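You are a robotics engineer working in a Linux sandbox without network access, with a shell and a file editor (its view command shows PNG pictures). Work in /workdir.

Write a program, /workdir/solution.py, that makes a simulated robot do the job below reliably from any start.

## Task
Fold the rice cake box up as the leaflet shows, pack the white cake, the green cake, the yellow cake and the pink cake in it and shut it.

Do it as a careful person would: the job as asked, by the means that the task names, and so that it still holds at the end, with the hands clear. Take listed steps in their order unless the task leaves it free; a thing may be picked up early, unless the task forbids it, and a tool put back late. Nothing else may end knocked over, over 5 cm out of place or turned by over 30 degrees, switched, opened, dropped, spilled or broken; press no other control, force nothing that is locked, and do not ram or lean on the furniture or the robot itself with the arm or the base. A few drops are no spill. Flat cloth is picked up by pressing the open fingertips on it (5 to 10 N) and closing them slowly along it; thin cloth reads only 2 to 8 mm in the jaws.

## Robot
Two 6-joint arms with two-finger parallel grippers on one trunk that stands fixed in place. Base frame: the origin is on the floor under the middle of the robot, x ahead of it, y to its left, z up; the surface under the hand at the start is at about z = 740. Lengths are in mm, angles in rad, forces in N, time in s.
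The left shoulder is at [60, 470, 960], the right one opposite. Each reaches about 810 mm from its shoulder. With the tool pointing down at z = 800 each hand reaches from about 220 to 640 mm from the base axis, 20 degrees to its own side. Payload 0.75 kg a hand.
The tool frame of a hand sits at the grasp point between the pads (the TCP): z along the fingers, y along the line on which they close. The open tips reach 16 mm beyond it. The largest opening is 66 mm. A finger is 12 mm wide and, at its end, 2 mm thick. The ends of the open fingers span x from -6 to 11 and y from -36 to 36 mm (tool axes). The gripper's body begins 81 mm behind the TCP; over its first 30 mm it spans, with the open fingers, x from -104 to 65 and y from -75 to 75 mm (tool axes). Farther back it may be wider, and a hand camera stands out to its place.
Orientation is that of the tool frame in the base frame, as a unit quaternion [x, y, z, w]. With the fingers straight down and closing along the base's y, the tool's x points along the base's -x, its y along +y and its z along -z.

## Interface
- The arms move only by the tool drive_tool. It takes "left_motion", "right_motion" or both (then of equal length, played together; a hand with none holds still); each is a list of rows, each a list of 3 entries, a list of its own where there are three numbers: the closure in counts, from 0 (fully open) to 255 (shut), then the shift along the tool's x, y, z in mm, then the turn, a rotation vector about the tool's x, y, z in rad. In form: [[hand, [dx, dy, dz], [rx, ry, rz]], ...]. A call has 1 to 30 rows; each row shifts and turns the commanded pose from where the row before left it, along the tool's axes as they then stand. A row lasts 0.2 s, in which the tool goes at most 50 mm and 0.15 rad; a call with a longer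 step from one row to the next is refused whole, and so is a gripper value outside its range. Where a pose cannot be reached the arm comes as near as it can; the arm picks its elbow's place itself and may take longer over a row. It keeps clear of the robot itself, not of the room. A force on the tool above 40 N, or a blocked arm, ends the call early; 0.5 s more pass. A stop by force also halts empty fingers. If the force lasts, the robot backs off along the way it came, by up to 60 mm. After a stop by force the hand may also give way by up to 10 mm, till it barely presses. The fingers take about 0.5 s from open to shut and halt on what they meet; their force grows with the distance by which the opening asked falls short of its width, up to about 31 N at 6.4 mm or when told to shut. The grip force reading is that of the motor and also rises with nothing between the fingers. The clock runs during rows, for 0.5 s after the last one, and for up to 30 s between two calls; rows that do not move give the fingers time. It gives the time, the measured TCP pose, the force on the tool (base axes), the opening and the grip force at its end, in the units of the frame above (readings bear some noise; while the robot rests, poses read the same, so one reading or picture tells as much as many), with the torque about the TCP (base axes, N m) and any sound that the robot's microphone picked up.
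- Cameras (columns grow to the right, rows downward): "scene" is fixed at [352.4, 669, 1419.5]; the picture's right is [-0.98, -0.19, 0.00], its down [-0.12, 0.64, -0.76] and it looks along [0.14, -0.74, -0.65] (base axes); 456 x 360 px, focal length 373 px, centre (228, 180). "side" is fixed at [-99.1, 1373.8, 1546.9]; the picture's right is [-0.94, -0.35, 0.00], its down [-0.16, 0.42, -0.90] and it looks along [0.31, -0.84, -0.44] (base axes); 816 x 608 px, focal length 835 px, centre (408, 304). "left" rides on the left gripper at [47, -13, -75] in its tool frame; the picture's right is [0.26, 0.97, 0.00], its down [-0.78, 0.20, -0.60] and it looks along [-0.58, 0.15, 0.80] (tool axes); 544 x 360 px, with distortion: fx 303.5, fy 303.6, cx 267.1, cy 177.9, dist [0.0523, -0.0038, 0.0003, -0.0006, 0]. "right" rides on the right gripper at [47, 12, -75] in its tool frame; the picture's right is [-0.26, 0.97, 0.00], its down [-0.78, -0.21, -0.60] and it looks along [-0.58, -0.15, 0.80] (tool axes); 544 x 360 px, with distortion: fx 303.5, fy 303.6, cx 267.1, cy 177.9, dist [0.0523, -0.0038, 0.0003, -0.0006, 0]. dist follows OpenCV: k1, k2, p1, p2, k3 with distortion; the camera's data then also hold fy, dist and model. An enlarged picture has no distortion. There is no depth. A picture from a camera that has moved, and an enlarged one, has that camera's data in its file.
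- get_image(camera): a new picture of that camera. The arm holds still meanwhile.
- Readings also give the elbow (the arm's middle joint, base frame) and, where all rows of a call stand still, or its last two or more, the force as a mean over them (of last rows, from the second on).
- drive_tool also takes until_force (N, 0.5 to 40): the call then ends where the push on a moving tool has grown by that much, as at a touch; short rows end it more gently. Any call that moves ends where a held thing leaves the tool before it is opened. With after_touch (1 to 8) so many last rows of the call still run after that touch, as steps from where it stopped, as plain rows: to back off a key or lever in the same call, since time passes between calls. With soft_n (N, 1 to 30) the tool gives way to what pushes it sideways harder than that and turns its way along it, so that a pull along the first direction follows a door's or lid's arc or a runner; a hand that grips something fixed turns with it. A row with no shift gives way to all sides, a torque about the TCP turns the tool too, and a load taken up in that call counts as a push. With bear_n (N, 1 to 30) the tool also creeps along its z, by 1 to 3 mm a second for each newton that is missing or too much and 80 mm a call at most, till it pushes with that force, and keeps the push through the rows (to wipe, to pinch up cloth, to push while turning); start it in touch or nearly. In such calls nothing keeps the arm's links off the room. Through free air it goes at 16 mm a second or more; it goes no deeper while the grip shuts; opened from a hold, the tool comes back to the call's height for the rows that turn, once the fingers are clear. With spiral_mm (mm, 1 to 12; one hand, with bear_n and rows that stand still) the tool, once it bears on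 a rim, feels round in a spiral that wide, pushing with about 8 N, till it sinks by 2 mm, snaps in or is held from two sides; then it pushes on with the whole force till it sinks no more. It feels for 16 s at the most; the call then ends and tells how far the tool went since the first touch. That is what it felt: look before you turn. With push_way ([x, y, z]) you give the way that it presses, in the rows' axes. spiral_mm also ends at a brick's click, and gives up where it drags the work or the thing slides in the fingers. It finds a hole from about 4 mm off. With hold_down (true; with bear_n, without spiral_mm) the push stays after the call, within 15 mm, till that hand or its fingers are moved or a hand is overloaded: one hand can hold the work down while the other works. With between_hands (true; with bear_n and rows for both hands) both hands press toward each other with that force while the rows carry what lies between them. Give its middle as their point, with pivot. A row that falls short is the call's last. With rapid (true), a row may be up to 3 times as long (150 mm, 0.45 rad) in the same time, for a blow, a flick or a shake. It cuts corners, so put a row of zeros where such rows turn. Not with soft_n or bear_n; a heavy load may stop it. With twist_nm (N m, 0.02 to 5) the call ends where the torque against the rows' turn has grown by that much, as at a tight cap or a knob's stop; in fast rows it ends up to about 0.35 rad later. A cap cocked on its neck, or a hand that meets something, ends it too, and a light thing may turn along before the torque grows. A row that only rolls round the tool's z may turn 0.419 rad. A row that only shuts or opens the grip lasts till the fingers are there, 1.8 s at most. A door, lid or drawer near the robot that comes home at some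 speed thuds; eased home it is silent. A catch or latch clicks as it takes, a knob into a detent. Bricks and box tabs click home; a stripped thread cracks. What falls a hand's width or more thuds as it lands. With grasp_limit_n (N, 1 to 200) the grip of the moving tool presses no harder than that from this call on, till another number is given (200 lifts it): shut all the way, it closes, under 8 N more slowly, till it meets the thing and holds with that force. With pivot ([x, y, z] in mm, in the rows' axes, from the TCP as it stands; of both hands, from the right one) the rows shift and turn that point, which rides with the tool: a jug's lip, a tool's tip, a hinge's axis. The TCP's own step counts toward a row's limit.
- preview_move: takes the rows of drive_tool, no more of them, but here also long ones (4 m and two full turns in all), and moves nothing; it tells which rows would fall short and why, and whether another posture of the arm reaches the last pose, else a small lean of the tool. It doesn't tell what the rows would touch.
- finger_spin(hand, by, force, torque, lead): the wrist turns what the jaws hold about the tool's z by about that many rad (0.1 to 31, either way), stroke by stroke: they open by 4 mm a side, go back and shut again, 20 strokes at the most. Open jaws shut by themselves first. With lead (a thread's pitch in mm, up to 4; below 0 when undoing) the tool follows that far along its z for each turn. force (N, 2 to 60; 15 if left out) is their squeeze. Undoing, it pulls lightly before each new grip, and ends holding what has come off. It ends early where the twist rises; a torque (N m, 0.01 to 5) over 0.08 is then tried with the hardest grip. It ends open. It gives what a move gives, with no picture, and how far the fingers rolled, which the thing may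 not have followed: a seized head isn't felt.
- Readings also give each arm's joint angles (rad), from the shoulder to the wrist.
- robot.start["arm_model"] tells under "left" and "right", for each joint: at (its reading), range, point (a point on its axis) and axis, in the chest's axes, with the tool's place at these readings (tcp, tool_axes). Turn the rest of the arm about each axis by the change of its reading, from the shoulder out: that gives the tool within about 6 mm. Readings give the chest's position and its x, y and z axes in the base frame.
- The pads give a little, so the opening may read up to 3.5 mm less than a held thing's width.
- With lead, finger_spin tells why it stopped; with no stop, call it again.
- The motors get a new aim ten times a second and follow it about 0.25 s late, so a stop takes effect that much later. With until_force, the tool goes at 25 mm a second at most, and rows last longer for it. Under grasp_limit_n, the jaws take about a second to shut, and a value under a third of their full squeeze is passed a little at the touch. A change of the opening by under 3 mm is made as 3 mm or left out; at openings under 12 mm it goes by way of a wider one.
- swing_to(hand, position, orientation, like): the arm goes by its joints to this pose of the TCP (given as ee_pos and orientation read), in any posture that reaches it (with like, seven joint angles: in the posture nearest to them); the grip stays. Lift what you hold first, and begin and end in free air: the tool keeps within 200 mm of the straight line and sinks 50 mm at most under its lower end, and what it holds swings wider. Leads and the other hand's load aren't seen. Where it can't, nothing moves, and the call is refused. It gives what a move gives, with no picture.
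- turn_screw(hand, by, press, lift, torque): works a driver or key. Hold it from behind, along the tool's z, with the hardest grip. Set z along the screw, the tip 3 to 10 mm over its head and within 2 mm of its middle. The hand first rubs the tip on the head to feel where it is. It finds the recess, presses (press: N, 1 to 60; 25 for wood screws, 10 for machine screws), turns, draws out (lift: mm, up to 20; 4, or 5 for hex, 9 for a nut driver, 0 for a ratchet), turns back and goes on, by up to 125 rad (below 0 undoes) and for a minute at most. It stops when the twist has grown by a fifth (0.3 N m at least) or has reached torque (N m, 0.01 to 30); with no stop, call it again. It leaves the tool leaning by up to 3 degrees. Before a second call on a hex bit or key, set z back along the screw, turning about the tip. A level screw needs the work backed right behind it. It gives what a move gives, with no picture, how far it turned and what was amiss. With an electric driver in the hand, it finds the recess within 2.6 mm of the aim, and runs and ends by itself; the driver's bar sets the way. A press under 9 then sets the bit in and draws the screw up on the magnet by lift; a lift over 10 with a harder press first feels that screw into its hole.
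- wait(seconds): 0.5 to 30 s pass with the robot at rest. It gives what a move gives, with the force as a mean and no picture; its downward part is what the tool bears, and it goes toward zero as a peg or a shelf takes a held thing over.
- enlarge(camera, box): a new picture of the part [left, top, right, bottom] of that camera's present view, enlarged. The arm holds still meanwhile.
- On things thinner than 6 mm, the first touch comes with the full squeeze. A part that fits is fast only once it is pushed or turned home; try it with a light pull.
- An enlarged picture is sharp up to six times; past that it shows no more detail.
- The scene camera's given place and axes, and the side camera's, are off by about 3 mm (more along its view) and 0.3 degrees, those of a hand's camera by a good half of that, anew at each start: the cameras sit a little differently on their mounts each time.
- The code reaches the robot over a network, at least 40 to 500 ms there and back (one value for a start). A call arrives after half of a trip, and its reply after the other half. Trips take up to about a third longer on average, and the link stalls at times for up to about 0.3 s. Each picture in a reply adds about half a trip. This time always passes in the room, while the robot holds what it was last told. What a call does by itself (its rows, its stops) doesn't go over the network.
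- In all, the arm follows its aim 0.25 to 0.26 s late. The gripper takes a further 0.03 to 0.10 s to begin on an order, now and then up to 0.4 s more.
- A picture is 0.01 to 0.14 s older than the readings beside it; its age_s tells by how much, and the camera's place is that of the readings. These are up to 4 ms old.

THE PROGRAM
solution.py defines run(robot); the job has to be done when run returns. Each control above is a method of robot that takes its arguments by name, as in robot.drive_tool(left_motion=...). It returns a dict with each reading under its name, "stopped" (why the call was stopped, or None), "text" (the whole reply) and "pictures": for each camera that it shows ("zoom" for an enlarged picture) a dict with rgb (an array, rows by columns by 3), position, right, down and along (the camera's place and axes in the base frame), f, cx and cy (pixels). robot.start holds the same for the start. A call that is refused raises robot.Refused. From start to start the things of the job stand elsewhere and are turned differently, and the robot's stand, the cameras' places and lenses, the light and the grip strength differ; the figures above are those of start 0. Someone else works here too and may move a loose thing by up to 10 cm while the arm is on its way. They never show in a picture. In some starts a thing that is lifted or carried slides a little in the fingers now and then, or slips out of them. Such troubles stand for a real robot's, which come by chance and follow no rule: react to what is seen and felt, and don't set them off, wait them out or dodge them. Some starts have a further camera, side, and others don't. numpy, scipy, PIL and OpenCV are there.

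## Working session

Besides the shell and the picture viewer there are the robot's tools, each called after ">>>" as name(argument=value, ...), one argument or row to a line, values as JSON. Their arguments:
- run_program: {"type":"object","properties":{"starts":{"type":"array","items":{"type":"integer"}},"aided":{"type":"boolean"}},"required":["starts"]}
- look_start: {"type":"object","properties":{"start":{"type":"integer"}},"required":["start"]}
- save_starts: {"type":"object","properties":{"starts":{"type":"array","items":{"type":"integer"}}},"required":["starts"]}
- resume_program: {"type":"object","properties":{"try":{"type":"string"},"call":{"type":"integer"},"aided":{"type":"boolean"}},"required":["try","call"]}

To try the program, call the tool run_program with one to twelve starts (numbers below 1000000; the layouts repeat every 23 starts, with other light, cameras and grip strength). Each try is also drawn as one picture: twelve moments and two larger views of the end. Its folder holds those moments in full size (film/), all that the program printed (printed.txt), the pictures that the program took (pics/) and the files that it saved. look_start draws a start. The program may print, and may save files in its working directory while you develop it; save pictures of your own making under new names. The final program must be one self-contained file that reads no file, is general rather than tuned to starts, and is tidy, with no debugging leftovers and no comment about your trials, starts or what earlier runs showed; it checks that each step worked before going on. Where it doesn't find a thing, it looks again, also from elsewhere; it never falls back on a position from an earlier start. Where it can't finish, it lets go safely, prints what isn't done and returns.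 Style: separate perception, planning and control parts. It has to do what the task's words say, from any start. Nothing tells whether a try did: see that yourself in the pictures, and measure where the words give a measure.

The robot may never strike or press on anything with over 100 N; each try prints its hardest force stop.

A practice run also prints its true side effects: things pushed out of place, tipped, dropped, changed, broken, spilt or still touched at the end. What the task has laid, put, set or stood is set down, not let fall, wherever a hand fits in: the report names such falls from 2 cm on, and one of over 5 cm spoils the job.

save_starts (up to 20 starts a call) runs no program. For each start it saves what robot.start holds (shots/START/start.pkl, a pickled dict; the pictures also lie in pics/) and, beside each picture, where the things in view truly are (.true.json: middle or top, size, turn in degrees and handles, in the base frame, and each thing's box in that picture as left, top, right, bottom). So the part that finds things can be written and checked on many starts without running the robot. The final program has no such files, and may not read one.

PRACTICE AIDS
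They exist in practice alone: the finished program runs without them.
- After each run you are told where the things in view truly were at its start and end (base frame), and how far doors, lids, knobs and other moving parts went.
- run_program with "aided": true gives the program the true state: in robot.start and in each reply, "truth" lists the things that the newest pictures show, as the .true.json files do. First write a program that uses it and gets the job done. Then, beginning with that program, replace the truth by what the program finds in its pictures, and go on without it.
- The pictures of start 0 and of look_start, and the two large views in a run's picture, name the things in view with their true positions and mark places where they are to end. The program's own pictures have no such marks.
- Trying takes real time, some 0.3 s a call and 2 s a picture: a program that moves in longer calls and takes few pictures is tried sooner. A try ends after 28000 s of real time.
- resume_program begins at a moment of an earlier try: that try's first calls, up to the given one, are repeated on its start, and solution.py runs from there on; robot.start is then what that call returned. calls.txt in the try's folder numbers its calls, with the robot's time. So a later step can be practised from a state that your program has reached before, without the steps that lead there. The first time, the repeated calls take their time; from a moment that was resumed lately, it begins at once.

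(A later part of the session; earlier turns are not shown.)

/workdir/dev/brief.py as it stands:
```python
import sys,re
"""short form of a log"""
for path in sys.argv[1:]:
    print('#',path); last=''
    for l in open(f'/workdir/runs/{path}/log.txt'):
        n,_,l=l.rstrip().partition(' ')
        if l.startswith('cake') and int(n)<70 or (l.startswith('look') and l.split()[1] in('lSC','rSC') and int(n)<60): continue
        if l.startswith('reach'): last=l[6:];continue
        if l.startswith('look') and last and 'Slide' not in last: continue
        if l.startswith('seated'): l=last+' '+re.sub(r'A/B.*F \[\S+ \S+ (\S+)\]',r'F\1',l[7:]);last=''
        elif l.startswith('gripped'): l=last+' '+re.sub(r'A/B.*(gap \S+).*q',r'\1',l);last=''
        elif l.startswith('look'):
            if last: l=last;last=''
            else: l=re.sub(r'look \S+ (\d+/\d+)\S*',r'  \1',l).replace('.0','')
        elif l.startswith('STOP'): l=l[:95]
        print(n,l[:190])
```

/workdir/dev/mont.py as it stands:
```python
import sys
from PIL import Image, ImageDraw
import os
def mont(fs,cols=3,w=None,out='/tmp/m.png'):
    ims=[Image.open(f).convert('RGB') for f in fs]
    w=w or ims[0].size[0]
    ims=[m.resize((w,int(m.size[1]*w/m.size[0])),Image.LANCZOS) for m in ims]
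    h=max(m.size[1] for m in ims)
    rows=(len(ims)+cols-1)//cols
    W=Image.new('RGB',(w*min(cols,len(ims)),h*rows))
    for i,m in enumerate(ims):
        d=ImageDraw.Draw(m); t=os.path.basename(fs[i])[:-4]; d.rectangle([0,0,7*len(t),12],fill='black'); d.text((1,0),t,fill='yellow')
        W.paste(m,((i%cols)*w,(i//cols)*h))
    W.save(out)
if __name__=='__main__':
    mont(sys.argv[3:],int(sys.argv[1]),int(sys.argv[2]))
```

```bash
cd /workdir
python3 dev/brief.py 072_start0 | sed -n '1,400p' | cut -c1-170 | awk '/===== 11/{f=1} f'
```

```text
411 ===== 11 locking the front wall t=685 cpu=49
411 route [364 295 7.4] -> [364 141 37] 12 1s
414 Slide m=22 l+1+1
417  gripped l gap 2.0 [15, 16, 130, 1, 35, 17] 31.0
423   348/367 [371 142 37] err[-0 -3 0]
429 FrontRoll m=22 l+1+1 r+1+1 gripped l gap 2.0 [44, 22, 119, -3, 39, 80] 30.7
434   248/332 [373 141 38] err[1 -4 -0] tilt1
457   378/499 [371 147 38] err[-0 -4 -1] F=89 T=82(76) I=98(103) feL=81(90) sR=81 feR=77(90)
463 FrontRoll m=20 l+1+1 r+1+1 gripped l gap 2.0 [44, 23, 116, -4, 43, 81] 31.2
468   197/309 [371 148 38] err[1 -4 0] T=83(76) I=98(103) feL=81(90) sR=85(89) feR=77(90)
475   >> heard: click, click
484   403/472 [371 151 39] err[-0 -4 -0] feL=81(90) sR=90 feR=79(90)
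484 ===== 12 lifting the lid off the table t=829 cpu=54
484 route [371 151 39] -> [385 53 81] 8 1s
488 Slide m=19 l-1+1
491  gripped l gap 8.6 [57, 33, 99, -6, 51, 5] 30.7
497   217/248 [383 52 81] err[-1 -4 -0]
503 TipBack m=22 l-1+1 gripped l gap 8.2 [59, 60, 46, -3, 77, 47] 30.6
509   214/258 [381 53 81] err[-0 -4 -0] T=83(77) I=98(102) B=7(4) L=3 feR=93(90)
509 ===== 13 raising the left wing t=867 cpu=57
517 Straddle m=7 l-1+1 0 d=21 lift=21 HOOK F17.6 q [35, 22, 128, -5, 29, -64]
525 fold 84 -3:55/8/18 6:54/6/22 15:53/7/26 24:51/7/25 33:49/5/24 38:47/6/22 38:47/6/26 38:47/6/20
529   336/372 [380 51 78] err[-1 -4 -1] T=85(77) B=4(3) wL=32(32)
535 Straddle m=22 l-1+1 32 d=26 lift=16 F18.8 q [34, 24, 123, -3, 34, -70]
542 fold 156 0:60/7/18 9:57/7/22 18:50/4/23 27:39/0/30 36:27/0/26 38:18/0/22 38:11/2/21
546   315/348 [387 45 76] err[-1 -4 -0] T=85(77) L=5(5) wL=78(79) beR=76(78)
552 Straddle m=22 l-1+1 79 d=44 lift=16 F11.7 q [32, 28, 115, -4, 39, -74]
558 fold 172 0:47/5/12 9:43/4/19 18:35/4/14 26:26/0/22 26:16/0/22 26:11/0/22
562   286/320 [383 42 75] err[-1 -4 -0] T=86(77) wL=92(93)
562 ===== 14 raising the right wing t=945 cpu=62
562 route [383 42 75] -> [369 42 81] 2 0s
567 Slide m=22 r-1+1
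570  gripped r gap 8.2 [56, 47, 71, 2, 61, 73] 31.0
576   188/242 [377 40 81] err[-1 -4 -0] T=87(77) I=98(102) feL=93(90) feR=94(90) beR=78(78)
586 Straddle m=14 l+1+1 -0 d=21 lift=17 HOOK F24.8 q [27, 48, 75, -3, 63, -75]
594 fold 105 -3:50/4/24 6:49/6/12 15:48/8/11 24:45/6/13 33:38/4/9 38:36/8/16 38:36/9/16 38:36/8/17
598   327/386 [374 35 84] err[-1 -4 -0] T=89(77) wR=30(30)
604 Straddle m=19 l+1+1 31 d=25 lift=16 F25.2 q [28, 43, 85, -4, 54, -70]
611 fold 117 0:59/7/18 9:55/5/10 18:48/4/9 27:40/4/10 36:32/3/12 38:31/12/24 38:31/12/25
615   298/360 [366 34 88] err[-2 -4 -0] T=88(77) feL=96 wR=38(38)
621 Straddle m=20 l+1+1 38 d=28 lift=15 F25.9 q [29, 39, 92, -4, 51, -66]
628 fold 159 0:59/4/19 9:52/3/14 18:45/0/10 27:36/0/12 36:27/0/26 38:18/1/24 38:11/2/17
632   266/330 [364 29.7 92] err[-1 -4 -0] T=87(77) feL=97(90) wR=78(78)
638 Straddle m=22 l+1+1 79 d=44 lift=16 F20.3 q [31, 35, 101, -3, 46, -59]
644 fold 170 0:47/2/12 9:43/4/8 18:35/1/7 26:26/0/7 26:19/1/10 26:12/2/8
648   278/332 [357 21.5 100] err[-1 -3 0] T=86(77) feL=97(90)
654 Straddle m=22 l+1+1 79 d=44 lift=15 F21.8 q [34, 31, 109, -4, 42, -48]
662 fold 168 0:46/2/9 9:42/5/8 18:34/3/6 26:26/0/12 26:16/0/15 26:14/12/17 26:14/12/17 26:14/11/17
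666   230/393 [370 17.9 112] err[-1 1 -0] tilt4 T=85(77) B=2(4) L=2(5) feL=97(90) wR=89(89)
666 ===== 15 raising the flap t=1107 cpu=73
666 route [370 17.9 112] -> [356 46 88] 5 1s
671 Slide m=20 r-1+1
674  gripped r gap 8.2 [50, 45, 75, 6, 57, 29] 30.6
680   145/234 [359 46 88] err[-2 -4 -1] T=85(78) I=105(101) L=7 feL=98(90) feR=96(90)
689 Straddle m=22 l+1+1 -0 d=21 lift=30 HOOK F21.1 q [22, 24, 123, 2, 34, 13]
695 fold 75 -3:54/8/24 6:53/4/22 15:51/4/19 24:49/8/24 26:48/6/24 26:48/6/22
699   286/334 [360 40 89] err[-1 -4 0] T=86(78) Fl=28(26) feL=98(90)
705 Straddle m=22 l+1+1 27 d=25 lift=24 F19.8 q [23, 24, 124, 1, 33, 15]
713 fold 137 -3:63/5/16 6:58/7/16 15:55/8/19 24:52/7/23 26:50/4/28 26:37/0/16 26:27/0/23 26:18/1/23
717   290/330 [363 22.6 89] err[-1 -3 -1] T=86(78) Fl=58(58) feL=98(90)
723 Straddle m=22 l+1+1 59 d=40 lift=28 F19.7 q [29, 26, 120, -4, 37, 27]
727 fold 142 0:55/0/17 9:47/0/18 18:37/0/23 26:28/0/23
731   210/337 [364 2.4 90] err[-1 3 0] tilt5 F=84(90) T=85(78) L=1(4) Fl=82(69) feL=98(90)
731 ===== 16 creasing the back wall t=1212 cpu=81
731 route [364 2.4 90] -> [322 44 84] 4 1s
735 Slide m=22 r-1+1
738  gripped r gap 8.2 [51, 37, 90, 7, 47, 50] 30.6
744   133/227 [324 44 84] err[-2 -1 -1] F=87(90) T=86(78) I=105(100) feL=98(90) feR=98(90)
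751 TipBack m=22 l-1+1 gripped l gap 8.2 [64, 55, 55, -3, 72, 57] 31.0
757   258/316 [326 43 85] err[-1 -4 0] T=86(76) B=31(28) feL=97(90) feR=96(90)
757 ===== 17 packing the white cake t=1264 cpu=85
762 cake white 1 140 425 -290 y48 f12 s0.67 err 0 -4 0 y-8 t0
765 cake white 1 40 420 -290 y57 f12 s0.78 err -5 -4 0 y1 t0
768  gripped r gap 49.8 [19, 35, 98, 20, 60, -137] 4.9
772   195/294 [327 43 85] err[-0 -4 0] T=86(76) L=7 feL=97(90) beL=85(84) feR=96(90)
778   218/332 [327 43 85] err[-0 -4 0] T=86(76) B=28(28) feL=97(90) wL=93(92) beR=83(82)
780 cake white 2 40 none true [296.0, 77.0, 758.0] -5.0 t0
783 cake white 1 140 none true [296.0, 77.0, 758.0] -5.0 t0
789 cake white 4 330 295 66 y-3 f3 s0.65 err -1 -12 0 y2 t0
789 ===== 18 packing the green cake t=1340 cpu=87
792 cake green 1 140 474 -208 y60 f12 s0.74 err -2 -4 0 y-4 t0
795 cake green 1 40 474 -210 y63 f12 s0.84 err -2 -6 0 y-1 t0
798  gripped r gap 49.8 [25, 49, 70, 19, 73, -132] 3.8
802   193/298 [326 44 85] err[-1 -3 0] T=86(76) feL=97(90) feR=96(90)
808   234/346 [326 43 85] err[-1 -4 0] T=86(76) feL=97(90) feR=96(90)
810 cake green 2 40 none true [292.0, 29.0, 758.0] -5.0 t0
813 cake green 1 140 none true [292.0, 29.0, 758.0] -5.0 t0
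820 cake green 4 330 none true [292.0, 29.0, 758.0] -5.0 t0
825 cake green 4 330 291 18 y81 f3 s0.51 err -1 -11 0 y-4 t0
825 ===== 19 packing the yellow cake t=1415 cpu=90
827   >> right hand out of reach, approached as far as the arm can: row 24 (row 24: the arm would meet the robot's body; short by 6.0 mm and 0.105 rad)
829   318/422 [327 43 85] err[-0 -4 0] T=87(76) Fl=81(68) feL=98(90) beL=82(84)
830 cake yellow 1 140 343 -238 y54 f12 s0.92 err -1 -4 0 y2 t0
833 cake yellow 1 40 341 -236 y51 f12 s0.77 err -3 -2 0 y-1 t0
836  gripped r gap 49.8 [52, 24, 119, -30, 39, 118] 4.3
841   198/282 [327 43 85] err[-0 -4 0] T=87(76) L=9 feL=98(90)
847   246/332 [327 43 85] err[-0 -4 0] T=87(76) feR=96(90)
849 cake yellow 2 40 361 75 y-3 f3 s0.63 err 0 -3 0 y1 t0
849 ===== 20 packing the pink cake t=1460 cpu=92
852 cake pink 1 140 428 -152 y-15 f12 s0.83 err -1 -4 0 y-3 t0
855 cake pink 1 40 426 -150 y-12 f12 s0.85 err -3 -4 0 y0 t0
858  gripped r gap 47.9 [35, 33, 101, 27, 31, -61] 3.5
862   207/286 [327 43 85] err[-0 -4 0] T=87(76) feL=98(90) feR=96(90)
868   238/332 [327 43 85] err[-0 -4 0] T=87(76) feL=98(90) feR=96(90)
870 cake pink 2 40 none true [354.0, 21.0, 758.0] 86.0 t0
873 cake pink 1 140 353 18 y0 f3 s0.69 err -1 -4 0 y4 t0
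873 ===== 21 shutting the lid t=1509 cpu=93
873 route [327 43 85] -> [355 57 67] 4 1s
875   >> right hand out of reach, approached as far as the arm can: row 15 (row 15: the arm would meet the robot's body; short by 12.0 mm and 0.087 rad)
880 Slide m=22 l-1+1
880 route [326 41 85] -> [354 69 67] 4 0s
884 Slide m=22 l-1+1
887  gripped l gap 8.6 [64, 57, 52, -4, 75, 58] 31.1
893   212/274 [352 68 67] err[-0 -4 0] T=87(77) beL=81(84)
896 swing right [57 10.0 0.0 128 -15.0 -34 11.0] [56 10.0 129 -15.0 -33 11.0]
919 swing right [22.0 -6.0 0.0 146 114 64 23.0] [22.0 -5.0 146 113 64 23.0]
923 END t=1600 cpu=100
```

View /workdir/runs/072_start0/film.png

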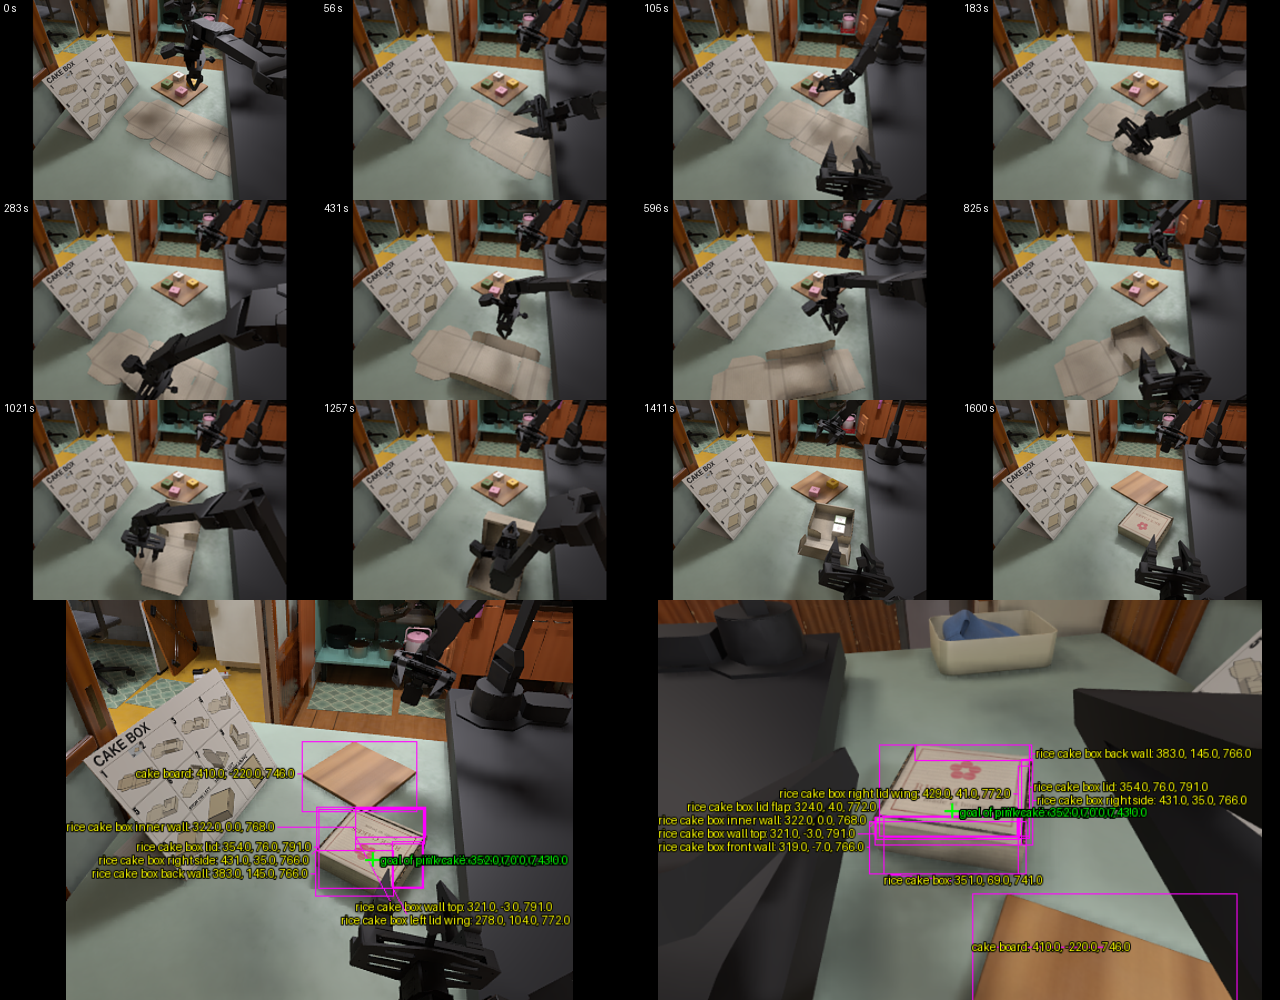

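```bash
cd /workdir; python3 dev/brief.py 072_start1 | cut -c1-150 | awk '/===== 11/{f=1} f'; python3 dev/brief.py 072_start39 | cut -c1-150 | awk '/===== 11/{f=1} f'
```

```text
444 ===== 11 locking the front wall t=788 cpu=50
450 FrontRoll m=14 l+1+1 r+1+1 gripped l gap 1.9 [43, 19, 124, 4, 35, 87] 32.8
455   204/358 [367 151 42] err[2 0 -0] tilt1
466 STOP stopped in row 5 (right hand): the held thing left the tool; the commanded pose is now the
479   408/471 [366 156 43] err[2 -0 -0] F=88 T=82(79) I=98(100) sL=90(90) feL=79(90) sR=89
485 FrontRoll m=7 l+1+1 r+1+1 gripped l gap 1.9 [42, 21, 120, 4, 40, 89] 33.3
490   230/340 [366 156 43] err[2 -0 -0] T=83(80) feL=79(90) feR=83(90)
493   >> heard: click, click
505   418/474 [368 157 43] err[3 -0 0] feL=80(90)
505 ===== 12 lifting the lid off the table t=926 cpu=54
505 route [368 157 43] -> [382 59 79] 8 1s
509 Slide m=22 l-1+1
512  gripped l gap 8.4 [55, 32, 100, 1, 50, 14] 32.7
518   218/252 [381 47 77] err[1 0 -1]
524 TipBack m=22 l-1+1 gripped l gap 8.4 [57, 59, 47, 4, 76, 48] 32.6
530   230/254 [380 51 78] err[1 -0 -0] T=84(78) B=14 feR=93(90)
530 ===== 13 raising the left wing t=968 cpu=57
530 route [380 51 78] -> [338 149 42] 8 1s
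533 Slide m=22 l-1+1
536  gripped l gap 8.4 [58, 60, 45, 3, 78, 50] 32.9
542   258/324 [332 173 44] err[3 -1 -0] T=85(78) feR=94(90)
550 Straddle m=22 l+1+1 0 d=21 lift=33 HOOK F17.8 q [9, 28, 116, 6, 35, 55]
557 fold 92 -3:52/8/19 6:51/4/23 15:49/4/28 24:47/6/21 33:45/5/23 38:44/6/23 38:43/5/24
561   252/302 [332 173 41] err[3 -0 -0] B=11(13) wL=37(37)
567 Straddle m=22 l+1+1 37 d=28 lift=29 F22.0 q [11, 30, 109, 4, 41, 55]
574 fold 158 0:63/4/22 9:57/6/19 18:49/2/22 27:38/0/30 36:27/0/27 38:18/0/21 38:10/13/23
578   250/307 [339 170 40] err[4 0 -0] wL=83(84)
584 Straddle m=22 l+1+1 83 d=44 lift=30 F18.6 q [12, 33, 103, 4, 45, 56]
589 fold 172 0:44/9/17 9:40/6/19 18:32/0/20 26:21/0/22 26:10/0/23
593   264/307 [343 167 39] err[3 1 0] wL=92(94)
593 ===== 14 raising the right wing t=1067 cpu=63
593 route [343 167 39] -> [371 55 81] 9 1s
596 Slide m=22 l-1+1
599  gripped l gap 8.4 [57, 28, 107, 1, 47, 13] 33.1
605   266/311 [376 46 79] err[2 -0 -1] T=88(79) I=101(100) feR=93(90)
613 Straddle m=11 l+1+1 0 d=21 lift=29 HOOK F25.5 q [25, 46, 78, 5, 61, -73]
621 fold 97 -3:49/6/23 6:48/9/11 15:47/5/12 24:45/5/12 33:42/6/11 38:40/7/12 38:40/7/14 38:40/7/14
625   342/400 [358 47 81] err[1 -0 0] T=90(79) beR=81(81) wR=33(33)
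631 Straddle m=12 l+1+1 33 d=26 lift=30 F23.2 q [26, 41, 89, 4, 52, -69]
639 fold 157 0:61/5/15 9:56/5/10 18:51/5/10 27:43/0/10 36:32/0/12 38:22/0/18 38:14/0/22 38:11/0/22
643   312/373 [344 46 83] err[1 -0 0] T=89(79) I=103 feL=95 wR=77(78)
649 Straddle m=11 l+1+1 78 d=44 lift=29 F18.9 q [27, 35, 99, 4, 47, -65]
655 fold 170 0:48/0/9 9:41/6/6 18:34/2/5 26:26/1/8 26:18/1/5 26:13/1/6
659   306/358 [331 39 90] err[1 -0 0] T=88(79)
665 Straddle m=18 l+1+1 78 d=44 lift=29 F20.5 q [30, 31, 108, 3, 42, -56]
671 fold 170 0:46/1/10 9:41/10/8 18:32/2/4 26:23/0/5 26:15/1/9 26:13/3/8
675   242/355 [317 35 96] err[2 -0 0] T=88(79) feL=97(90) beL=78(81) feR=96
681 Straddle m=22 l+1+1 78 d=44 lift=30 F21.4 q [32, 27, 116, 3, 38, -47]
687 fold 169 0:47/1/11 9:42/6/8 18:33/2/4 26:24/0/13 26:16/4/14 26:14/10/14
691 LOST lr 102/350,104/350,86/357,102/353 [317 35 96] err[3.0 6.0 -7.0] tilt12 T=88(79) feL=97(90) wL=92(95) wR=78(82)
693 LOST lrSCSI 141/938,176/906 [317 55 104] err[3.0 26.0 1.0] tilt12 T=88(79) feL=97(90) wL=92(95) wR=78(82)
698 LOST lr 143/445,140/444,140/442,142/444 [317 35 96] err[3.0 6.0 -7.0] tilt11 T=88(79) I=104(100) feL=97(90) wL=92(95) feR=96(90) wR=78(82)
700 LOST lrSCSI 163/1014,200/1030 [317 55 104] err[3.0 26.0 1.0] tilt11 T=88(79) I=104(100) feL=97(90) wL=92(95) feR=96(90) wR=78(82)
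704 LOST lr 157/496,92/474,147/497,120/465 [317 35 96] err[3.0 6.0 -7.0] tilt11 T=88(79) I=104(100) feL=97(90) feR=96(90) wR=78(82)
706 LOST lrSCSI 259/1107,246/1020 [317 55 104] err[3.0 26.0 1.0] tilt11 T=88(79) I=104(100) feL=97(90) feR=96(90) wR=78(82)
706 GIVEN UP the box cannot be found
421 ===== 11 locking the front wall t=656 cpu=50
421 route [359 331 18.5] -> [331 163 43] 13 0s
424 Slide m=22 l+1+1
427  gripped l gap 1.8 [11, 13, 137, 2, 31, 28] 33.4
433   316/385 [338 162 42] err[3 -1 1]
439 FrontRoll m=18 l+1+1 r+1+1 gripped l gap 1.8 [48, 18, 127, -2, 34, 92] 33.6
444   149/314 [340 159 42] err[3 -0 -0] tilt1
467   284/514 [348 176 45] err[2 -1 0] F=43(45) T=43(1) I=2(46) sL=87(87)
467 route [348 176 45] -> [348 162 39] 2 0s
471 Slide m=22 l-1+1
474  gripped l gap 1.8 [46, 17, 129, -2, 32, -87] 32.4
480   290/355 [355 159 40] err[1 -1 0] T=41(1) I=4(46)
487 FrontRoll m=15 l+1+1 r+1+1 gripped l gap 1.8 [45, 19, 125, -1, 34, 88] 33.1
492   194/328 [360 158 40] err[2 1 0] tilt1 T=40(1) I=5(46)
515   376/524 [357 160 41] err[3 -1 -0] F=49 T=49(24) I=46(69)
521 FrontRoll m=12 l+1+1 r+1+1 gripped l gap 1.8 [45, 19, 125, -2, 35, 89] 32.9
526   185/271 [358 160 40] err[2 -0 0] tilt1 T=47(24) I=46(69)
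542 LOST lr 63/489,78/483,79/479,49/536 [358 160 40] err[-18.0 16.0 -1.0] tilt4 T=47(17) I=46(69)
544   416/1072 [378 145 40] err[2 1 -1] tilt4 F=53 T=55(17) I=12(69) sL=83(87) sR=83
544 route [378 145 40] -> [336 159 46] 4 1s
548 LOST lr 132/322 [378 145 40] err[2.0 1.0 -1.0] tilt4 T=55(17) I=12(69) sL=83(87) sR=83(80)
550 LOST lrSCSI 376/893 [378 149 40] err[2.0 5.0 -1.0] tilt4 T=55(17) I=12(69) sL=83(87) sR=83(80)
554 Slide m=22 l-1+1
554 NOT AS PLANNED
554 route [378 145 41] -> [336 145 47] 4 1s
558 LOST lr 132/323 [378 145 41] err[2.0 1.0 -0.0] tilt4 T=54(17) I=12(69) sL=83(87) sR=84(80)
560 LOST lrSCSI 372/900 [378 145 41] err[2.0 1.0 -0.0] tilt4 T=54(17) I=12(69) sL=83(87) sR=84(80)
564 Slide m=22 l-1+1
564 NOT AS PLANNED
564 route [379 145 41] -> [337 159 47] 4 1s
568 LOST lr 134/318 [379 145 41] err[3.0 1.0 -0.0] tilt4 T=53(17) I=13(69) sL=83(87) sR=85(80)
570 LOST lrSCSI 377/892 [379 145 41] err[3.0 1.0 -0.0] tilt4 T=53(17) I=13(69) sL=83(87) sR=85(80)
574 Slide m=22 l-1+1
574 NOT AS PLANNED
574 route [379 145 41] -> [337 159 47] 4 1s
578 LOST lr 138/323 [379 145 41] err[3.0 1.0 -0.0] tilt4 T=52(17) I=13(69) sL=83(87) sR=85(80)
580 LOST lrSCSI 384/896 [379 145 41] err[3.0 1.0 -0.0] tilt4 T=52(17) I=13(69) sL=83(87) sR=85(80)
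584 Slide m=22 l-1+1
584 NOT AS PLANNED
584 route [379 145 41] -> [337 159 47] 4 1s
588 LOST lr 129/320 [379 145 41] err[3.0 1.0 -0.0] tilt4 T=52(17) I=14(69) sL=83(87) sR=85(80)
590 LOST lrSCSI 383/894 [379 145 41] err[3.0 1.0 -0.0] tilt4 T=52(17) I=14(69) sL=83(87) sR=85(80)
594 Slide m=22 l-1+1
594 NOT AS PLANNED
600 FrontRoll m=13 l+1+1 r+1+1 gripped l gap 1.8 [44, 21, 121, -1, 32, 87] 33.0
605 LOST rSC 118/290 [378 145 40] err[-3.0 1.0 0.0] tilt3 T=52(17) I=14(69) sL=90(92) sR=84(80)
607 LOST rSClSI 250/583 [382 145 40] err[1.0 1.0 0.0] tilt3 T=52(17) I=14(69) sR=84(80)
610 STOP stopped in row 6 (right hand): the held thing left the tool; the commanded pose is now the
624   236/518 [389 148 42] err[3 4 0] tilt4 F=56 T=43(19) I=20(59) sL=85(87) wL=0(2) sR=81
624 route [389 148 42] -> [347 162 42] 4 1s
627 Slide m=22 l+1+1
630  gripped l gap 1.8 [43, 23, 118, -1, 36, 87] 32.9
636   282/332 [347 165 43] err[1 -4 -0] F=56(51) T=43(19) I=19(59)
642 FrontRoll m=10 l+1+1 r+1+1 gripped l gap 1.8 [46, 17, 129, -2, 31, 92] 33.3
647 LOST rSC 123/275 [347 165 43] err[-3.0 3.0 -0.0] tilt1 F=54(51) T=43(19) I=19(59) sL=90(88)
649 LOST rSClSI 229/559 [351 161 43] err[1.0 -1.0 -0.0] tilt1 F=54(51) T=43(19) I=19(59)
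665   235/566 [376 147 43] err[-1 5 0] tilt4 T=46(17) I=31(69) sL=82(84) feL=87(84)
665 GIVEN UP the inner wall does not click in
```

```bash
cd /workdir; python3 dev/brief.py 072_start7 | cut -c1-170 | awk '/===== 11/{f=1} f'
```

```text
396 ===== 11 locking the front wall t=697 cpu=47
396 route [337 105 52] -> [337 91 46] 2 1s
399 Slide m=20 l-1+1
402  gripped l gap 2.1 [58, 19, 126, -10, 21, -54] 24.9
408   296/368 [342 90 48] err[-5 4 1] feL=83(90) sR=78(81) feR=77(79)
415 FrontRoll m=11 l+1+1 r+1+1 gripped l gap 1.9 [57, 21, 123, -6, 23, 116] 24.6
420   280/376 [344 89 48] err[-5 6 1] tilt1 sL=90(90) feL=83(90) sR=76(81)
443   352/508 [345 89 48] err[-5 4 0] F=89(90) T=82(77) I=98(102) sR=75(89) feR=79(90)
449 FrontRoll m=9 l+1+1 r+1+1 gripped l gap 1.9 [55, 27, 110, 2, 42, 108] 24.8
454   264/359 [347 88 49] err[-4 4 1] T=83(78) feL=83(90) sR=74(89) feR=79(90)
470   378/512 [348 90 49] err[-5 4 0] feR=79(90)
476 FrontRoll m=8 l+1+1 r+1+1 gripped l gap 1.9 [55, 27, 110, 2, 41, 109] 25.5
481   236/329 [348 91 49] err[-4 5 -0] T=82(79) feL=84(90) sR=73(89) feR=78(90)
486   >> heard: click, click
497   362/480 [350 93 50] err[-5 3 -0] feR=78(90)
497 ===== 12 lifting the lid off the table t=912 cpu=55
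503 TipBack m=14 l-1+1 gripped l gap 8.6 [61, 41, 83, 2, 55, 26] 25.2
509   221/303 [350 94 50] err[-5 4 0] B=6(4) L=4
509 ===== 13 raising the left wing t=933 cpu=56
517 Straddle m=11 l+1+1 0 d=21 lift=20 HOOK F17.4 q [22, 30, 112, 2, 33, 77]
524 fold 94 -3:50/7/19 6:49/6/24 15:48/4/26 24:46/6/24 33:44/6/23 38:43/6/24 38:42/6/21
528   280/324 [354 91 48] err[-5 4 0] wL=36(35) beR=81(78)
534 Straddle m=22 l+1+1 36 d=28 lift=13 F20.3 q [22, 32, 106, 2, 40, 75]
541 STOP stopped in row 2 (left hand): the held thing left the tool; the commanded pose is now the 
542 fold 158 0:61/6/20 9:57/6/21 18:49/4/23 27:38/0/29 36:26/0/24 38:16/0/23 38:11/4/23
546   284/320 [357 91 48] err[-4 4 0] wL=88(88) beR=82(78)
546 ===== 14 raising the right wing t=988 cpu=59
546 route [357 91 48] -> [343 259 48] 13 1s
549 Slide m=22 l-1+1
552  gripped l gap 8.6 [62, 42, 81, 0, 56, 26] 24.7
558   248/330 [343 256 49] err[-5 4 -0] T=85(80) beL=84(80) feR=93(90) beR=81(78)
566 Straddle m=21 l-1+1 0 d=21 lift=13 HOOK F26.5 q [12, 48, 74, 2, 59, 65]
574 fold 97 -3:52/7/26 6:51/8/12 15:50/7/12 24:47/5/12 33:43/4/10 38:40/6/13 38:40/6/13 38:40/6/14
578   238/334 [335 259 50] err[-5 4 0] beL=85(80) sR=85(89) beR=81(78) wR=33(35)
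584 Straddle m=21 l-1+1 33 d=26 lift=12 F25.8 q [11, 44, 82, 4, 52, 65]
590 fold 156 0:56/5/17 9:49/4/14 18:41/0/12 27:32/0/15 36:22/0/20 38:12/0/23
594   229/326 [325 257 54] err[-6 4 0] beL=85(80) sR=85(89) beR=81(77) wR=74(75)
600 Straddle m=12 l-1+1 75 d=44 lift=13 F19.4 q [9, 39, 92, 3, 47, 67]
606 fold 169 0:50/0/10 9:42/0/9 18:35/3/7 26:27/1/6 26:19/1/5 26:14/7/6
610 LOST lr 40/338,38/340 [325 257 55] err[3.0 12.0 -7.0] beL=84(80) sR=85(89) beR=81(77) wR=75(85)
612   626/856 [317 250 63] err[-5 5 1] feL=93 sR=85(89) wR=85(85)
612 route [317 250 63] -> [345 278 51] 3 1s
615 Slide m=22 l-1+1
618  gripped l gap 8.6 [54, 23, 118, -1, 39, 34] 24.9
624   225/330 [343 278 50] err[-5 5 0] feL=93(90) beL=83(80) feR=93(90)
630 Straddle m=22 l-1+1 85 d=44 lift=13 F21.2 q [7, 43, 85, 4, 50, 62]
635 fold 170 0:42/5/13 9:38/5/8 18:31/3/10 26:22/0/9 26:13/0/7
639   256/348 [343 272 56] err[-5 4 -0] beL=84(80) beR=81(77) wR=92(91)
639 ===== 15 raising the flap t=1133 cpu=73
639 route [343 272 56] -> [329 118 62] 12 1s
642 Slide m=22 l-1+1
645  gripped l gap 8.6 [48, 21, 121, 0, 37, 21] 25.4
651   192/280 [327 120 62] err[-5 4 -0] T=84(80) feL=93(90) beL=84(80) feR=93(90) beR=81(77)
659 Straddle m=22 l+1+1 -0 d=21 lift=25 HOOK F19.5 q [12, 33, 104, 7, 41, -15]
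665 fold 74 -3:55/7/19 6:54/4/15 15:52/7/14 24:50/6/26 26:49/7/24 26:49/7/23
669   248/304 [324 114 62] err[-5 4 -0] T=84(80) Fl=27(27) beR=80(77)
675 Straddle m=22 l+1+1 28 d=25 lift=20 F29.8 q [12, 34, 104, 6, 41, -15]
682 fold 88 -3:58/7/28 6:55/7/14 15:52/5/14 24:46/6/24 26:44/6/23 26:44/6/23 26:44/5/24
686   248/305 [321 109 62] err[-6 4 -0] T=84(80) Fl=43(41) beL=81(80) beR=80(77)
692 Straddle m=22 l+1+1 43 d=31 lift=20 F27.8 q [16, 32, 105, 1, 40, -7]
697 fold 138 0:56/3/24 9:46/0/14 18:36/0/23 26:28/0/28 26:23/0/20
701   234/302 [311 89 61] err[-5 5 0] T=84(80) Fl=71(70) feR=95(90) beR=81(77)
701 ===== 16 creasing the back wall t=1235 cpu=79
701 route [311 89 61] -> [325 103 67] 2 0s
704 Slide m=22 l-1+1
707  gripped l gap 8.6 [66, 42, 80, 0, 57, 43] 24.8
713   166/299 [326 103 67] err[-6 5 -0] T=88(80) I=101(99) feL=96(90) feR=93(90) beR=81(77)
719 TipBack m=22 l-1+1 gripped l gap 8.6 [62, 41, 82, 2, 55, 44] 25.3
725   168/308 [324 102 67] err[-4 5 0] T=88(79) B=37(26) feL=97(90) sR=88(89) feR=93(90)
725 ===== 17 packing the white cake t=1270 cpu=83
728 cake white 1 140 374 -206 y63 f12 s0.73 err 0 2 0 y0 t0
731 cake white 1 40 366 -200 y63 f12 s0.80 err -8 8 0 y0 t0
734  gripped r gap 47.9 [30, 38, 95, 24, 63, -140] 3.2
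739   210/360 [324 102 67] err[-4 5 0] T=89(79) B=28(26) L=7 Fl=67 feL=97(90) beL=84(82) feR=93(90) beR=84(82)
745   255/385 [324 101 67] err[-4 4 0] T=89(79) feL=97(90)
747 cake white 2 40 none true [310.0, 135.0, 758.0] -113.0 t0
750 cake white 1 140 none true [310.0, 135.0, 758.0] -113.0 t0
756 cake white 4 330 306 136 y72 f3 s0.74 err -4 2 0 y5 t0
756 ===== 18 packing the green cake t=1337 cpu=85
758 cake green 1 140 461 -244 y75 f12 s0.71 err 0 4 0 y4 t0
761 cake green 1 40 none true [461.0, -248.0, 767.0] -19.0 t0
764 cake green 1 140 461 -244 y81 f12 s0.72 err 0 4 0 y10 t0
767 cake green 1 40 none true [461.0, -248.0, 767.0] -19.0 t0
770 cake green 1 140 461 -244 y78 f12 s0.71 err 0 4 0 y7 t0
773 cake green 1 40 none true [461.0, -248.0, 767.0] -19.0 t0
776 cake green 1 140 461 -244 y78 f12 s0.72 err 0 4 0 y7 t0
779 cake green 1 40 none true [461.0, -248.0, 767.0] -19.0 t0
782 cake green 1 140 462 -242 y78 f12 s0.71 err 1 6 0 y7 t0
785 cake green 1 40 none true [461.0, -248.0, 767.0] -19.0 t0
788 cake green 1 140 460 -244 y75 f12 s0.71 err -1 4 0 y4 t0
791 cake green 1 40 none true [461.0, -248.0, 767.0] -19.0 t0
791 GIVEN UP the green cake does not get into the box
```

```bash
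cd /workdir/runs/072_start1; ls v06[89]* v070*; python3 ../../dev/mont.py 3 520 v0690_left_X.jpg v0691_right_X.jpg v0692_scene_X.jpg v0693_side_X.jpg v0704_right_X.jpg v0705_scene_X.jpg
```

```text
v0690_left_X.jpg
v0691_right_X.jpg
v0692_scene_X.jpg
v0693_side_X.jpg
v0697_left_X.jpg
v0698_right_X.jpg
v0699_scene_X.jpg
v0700_side_X.jpg
v0703_left_X.jpg
v0704_right_X.jpg
v0705_scene_X.jpg
v0706_side_X.jpg
```

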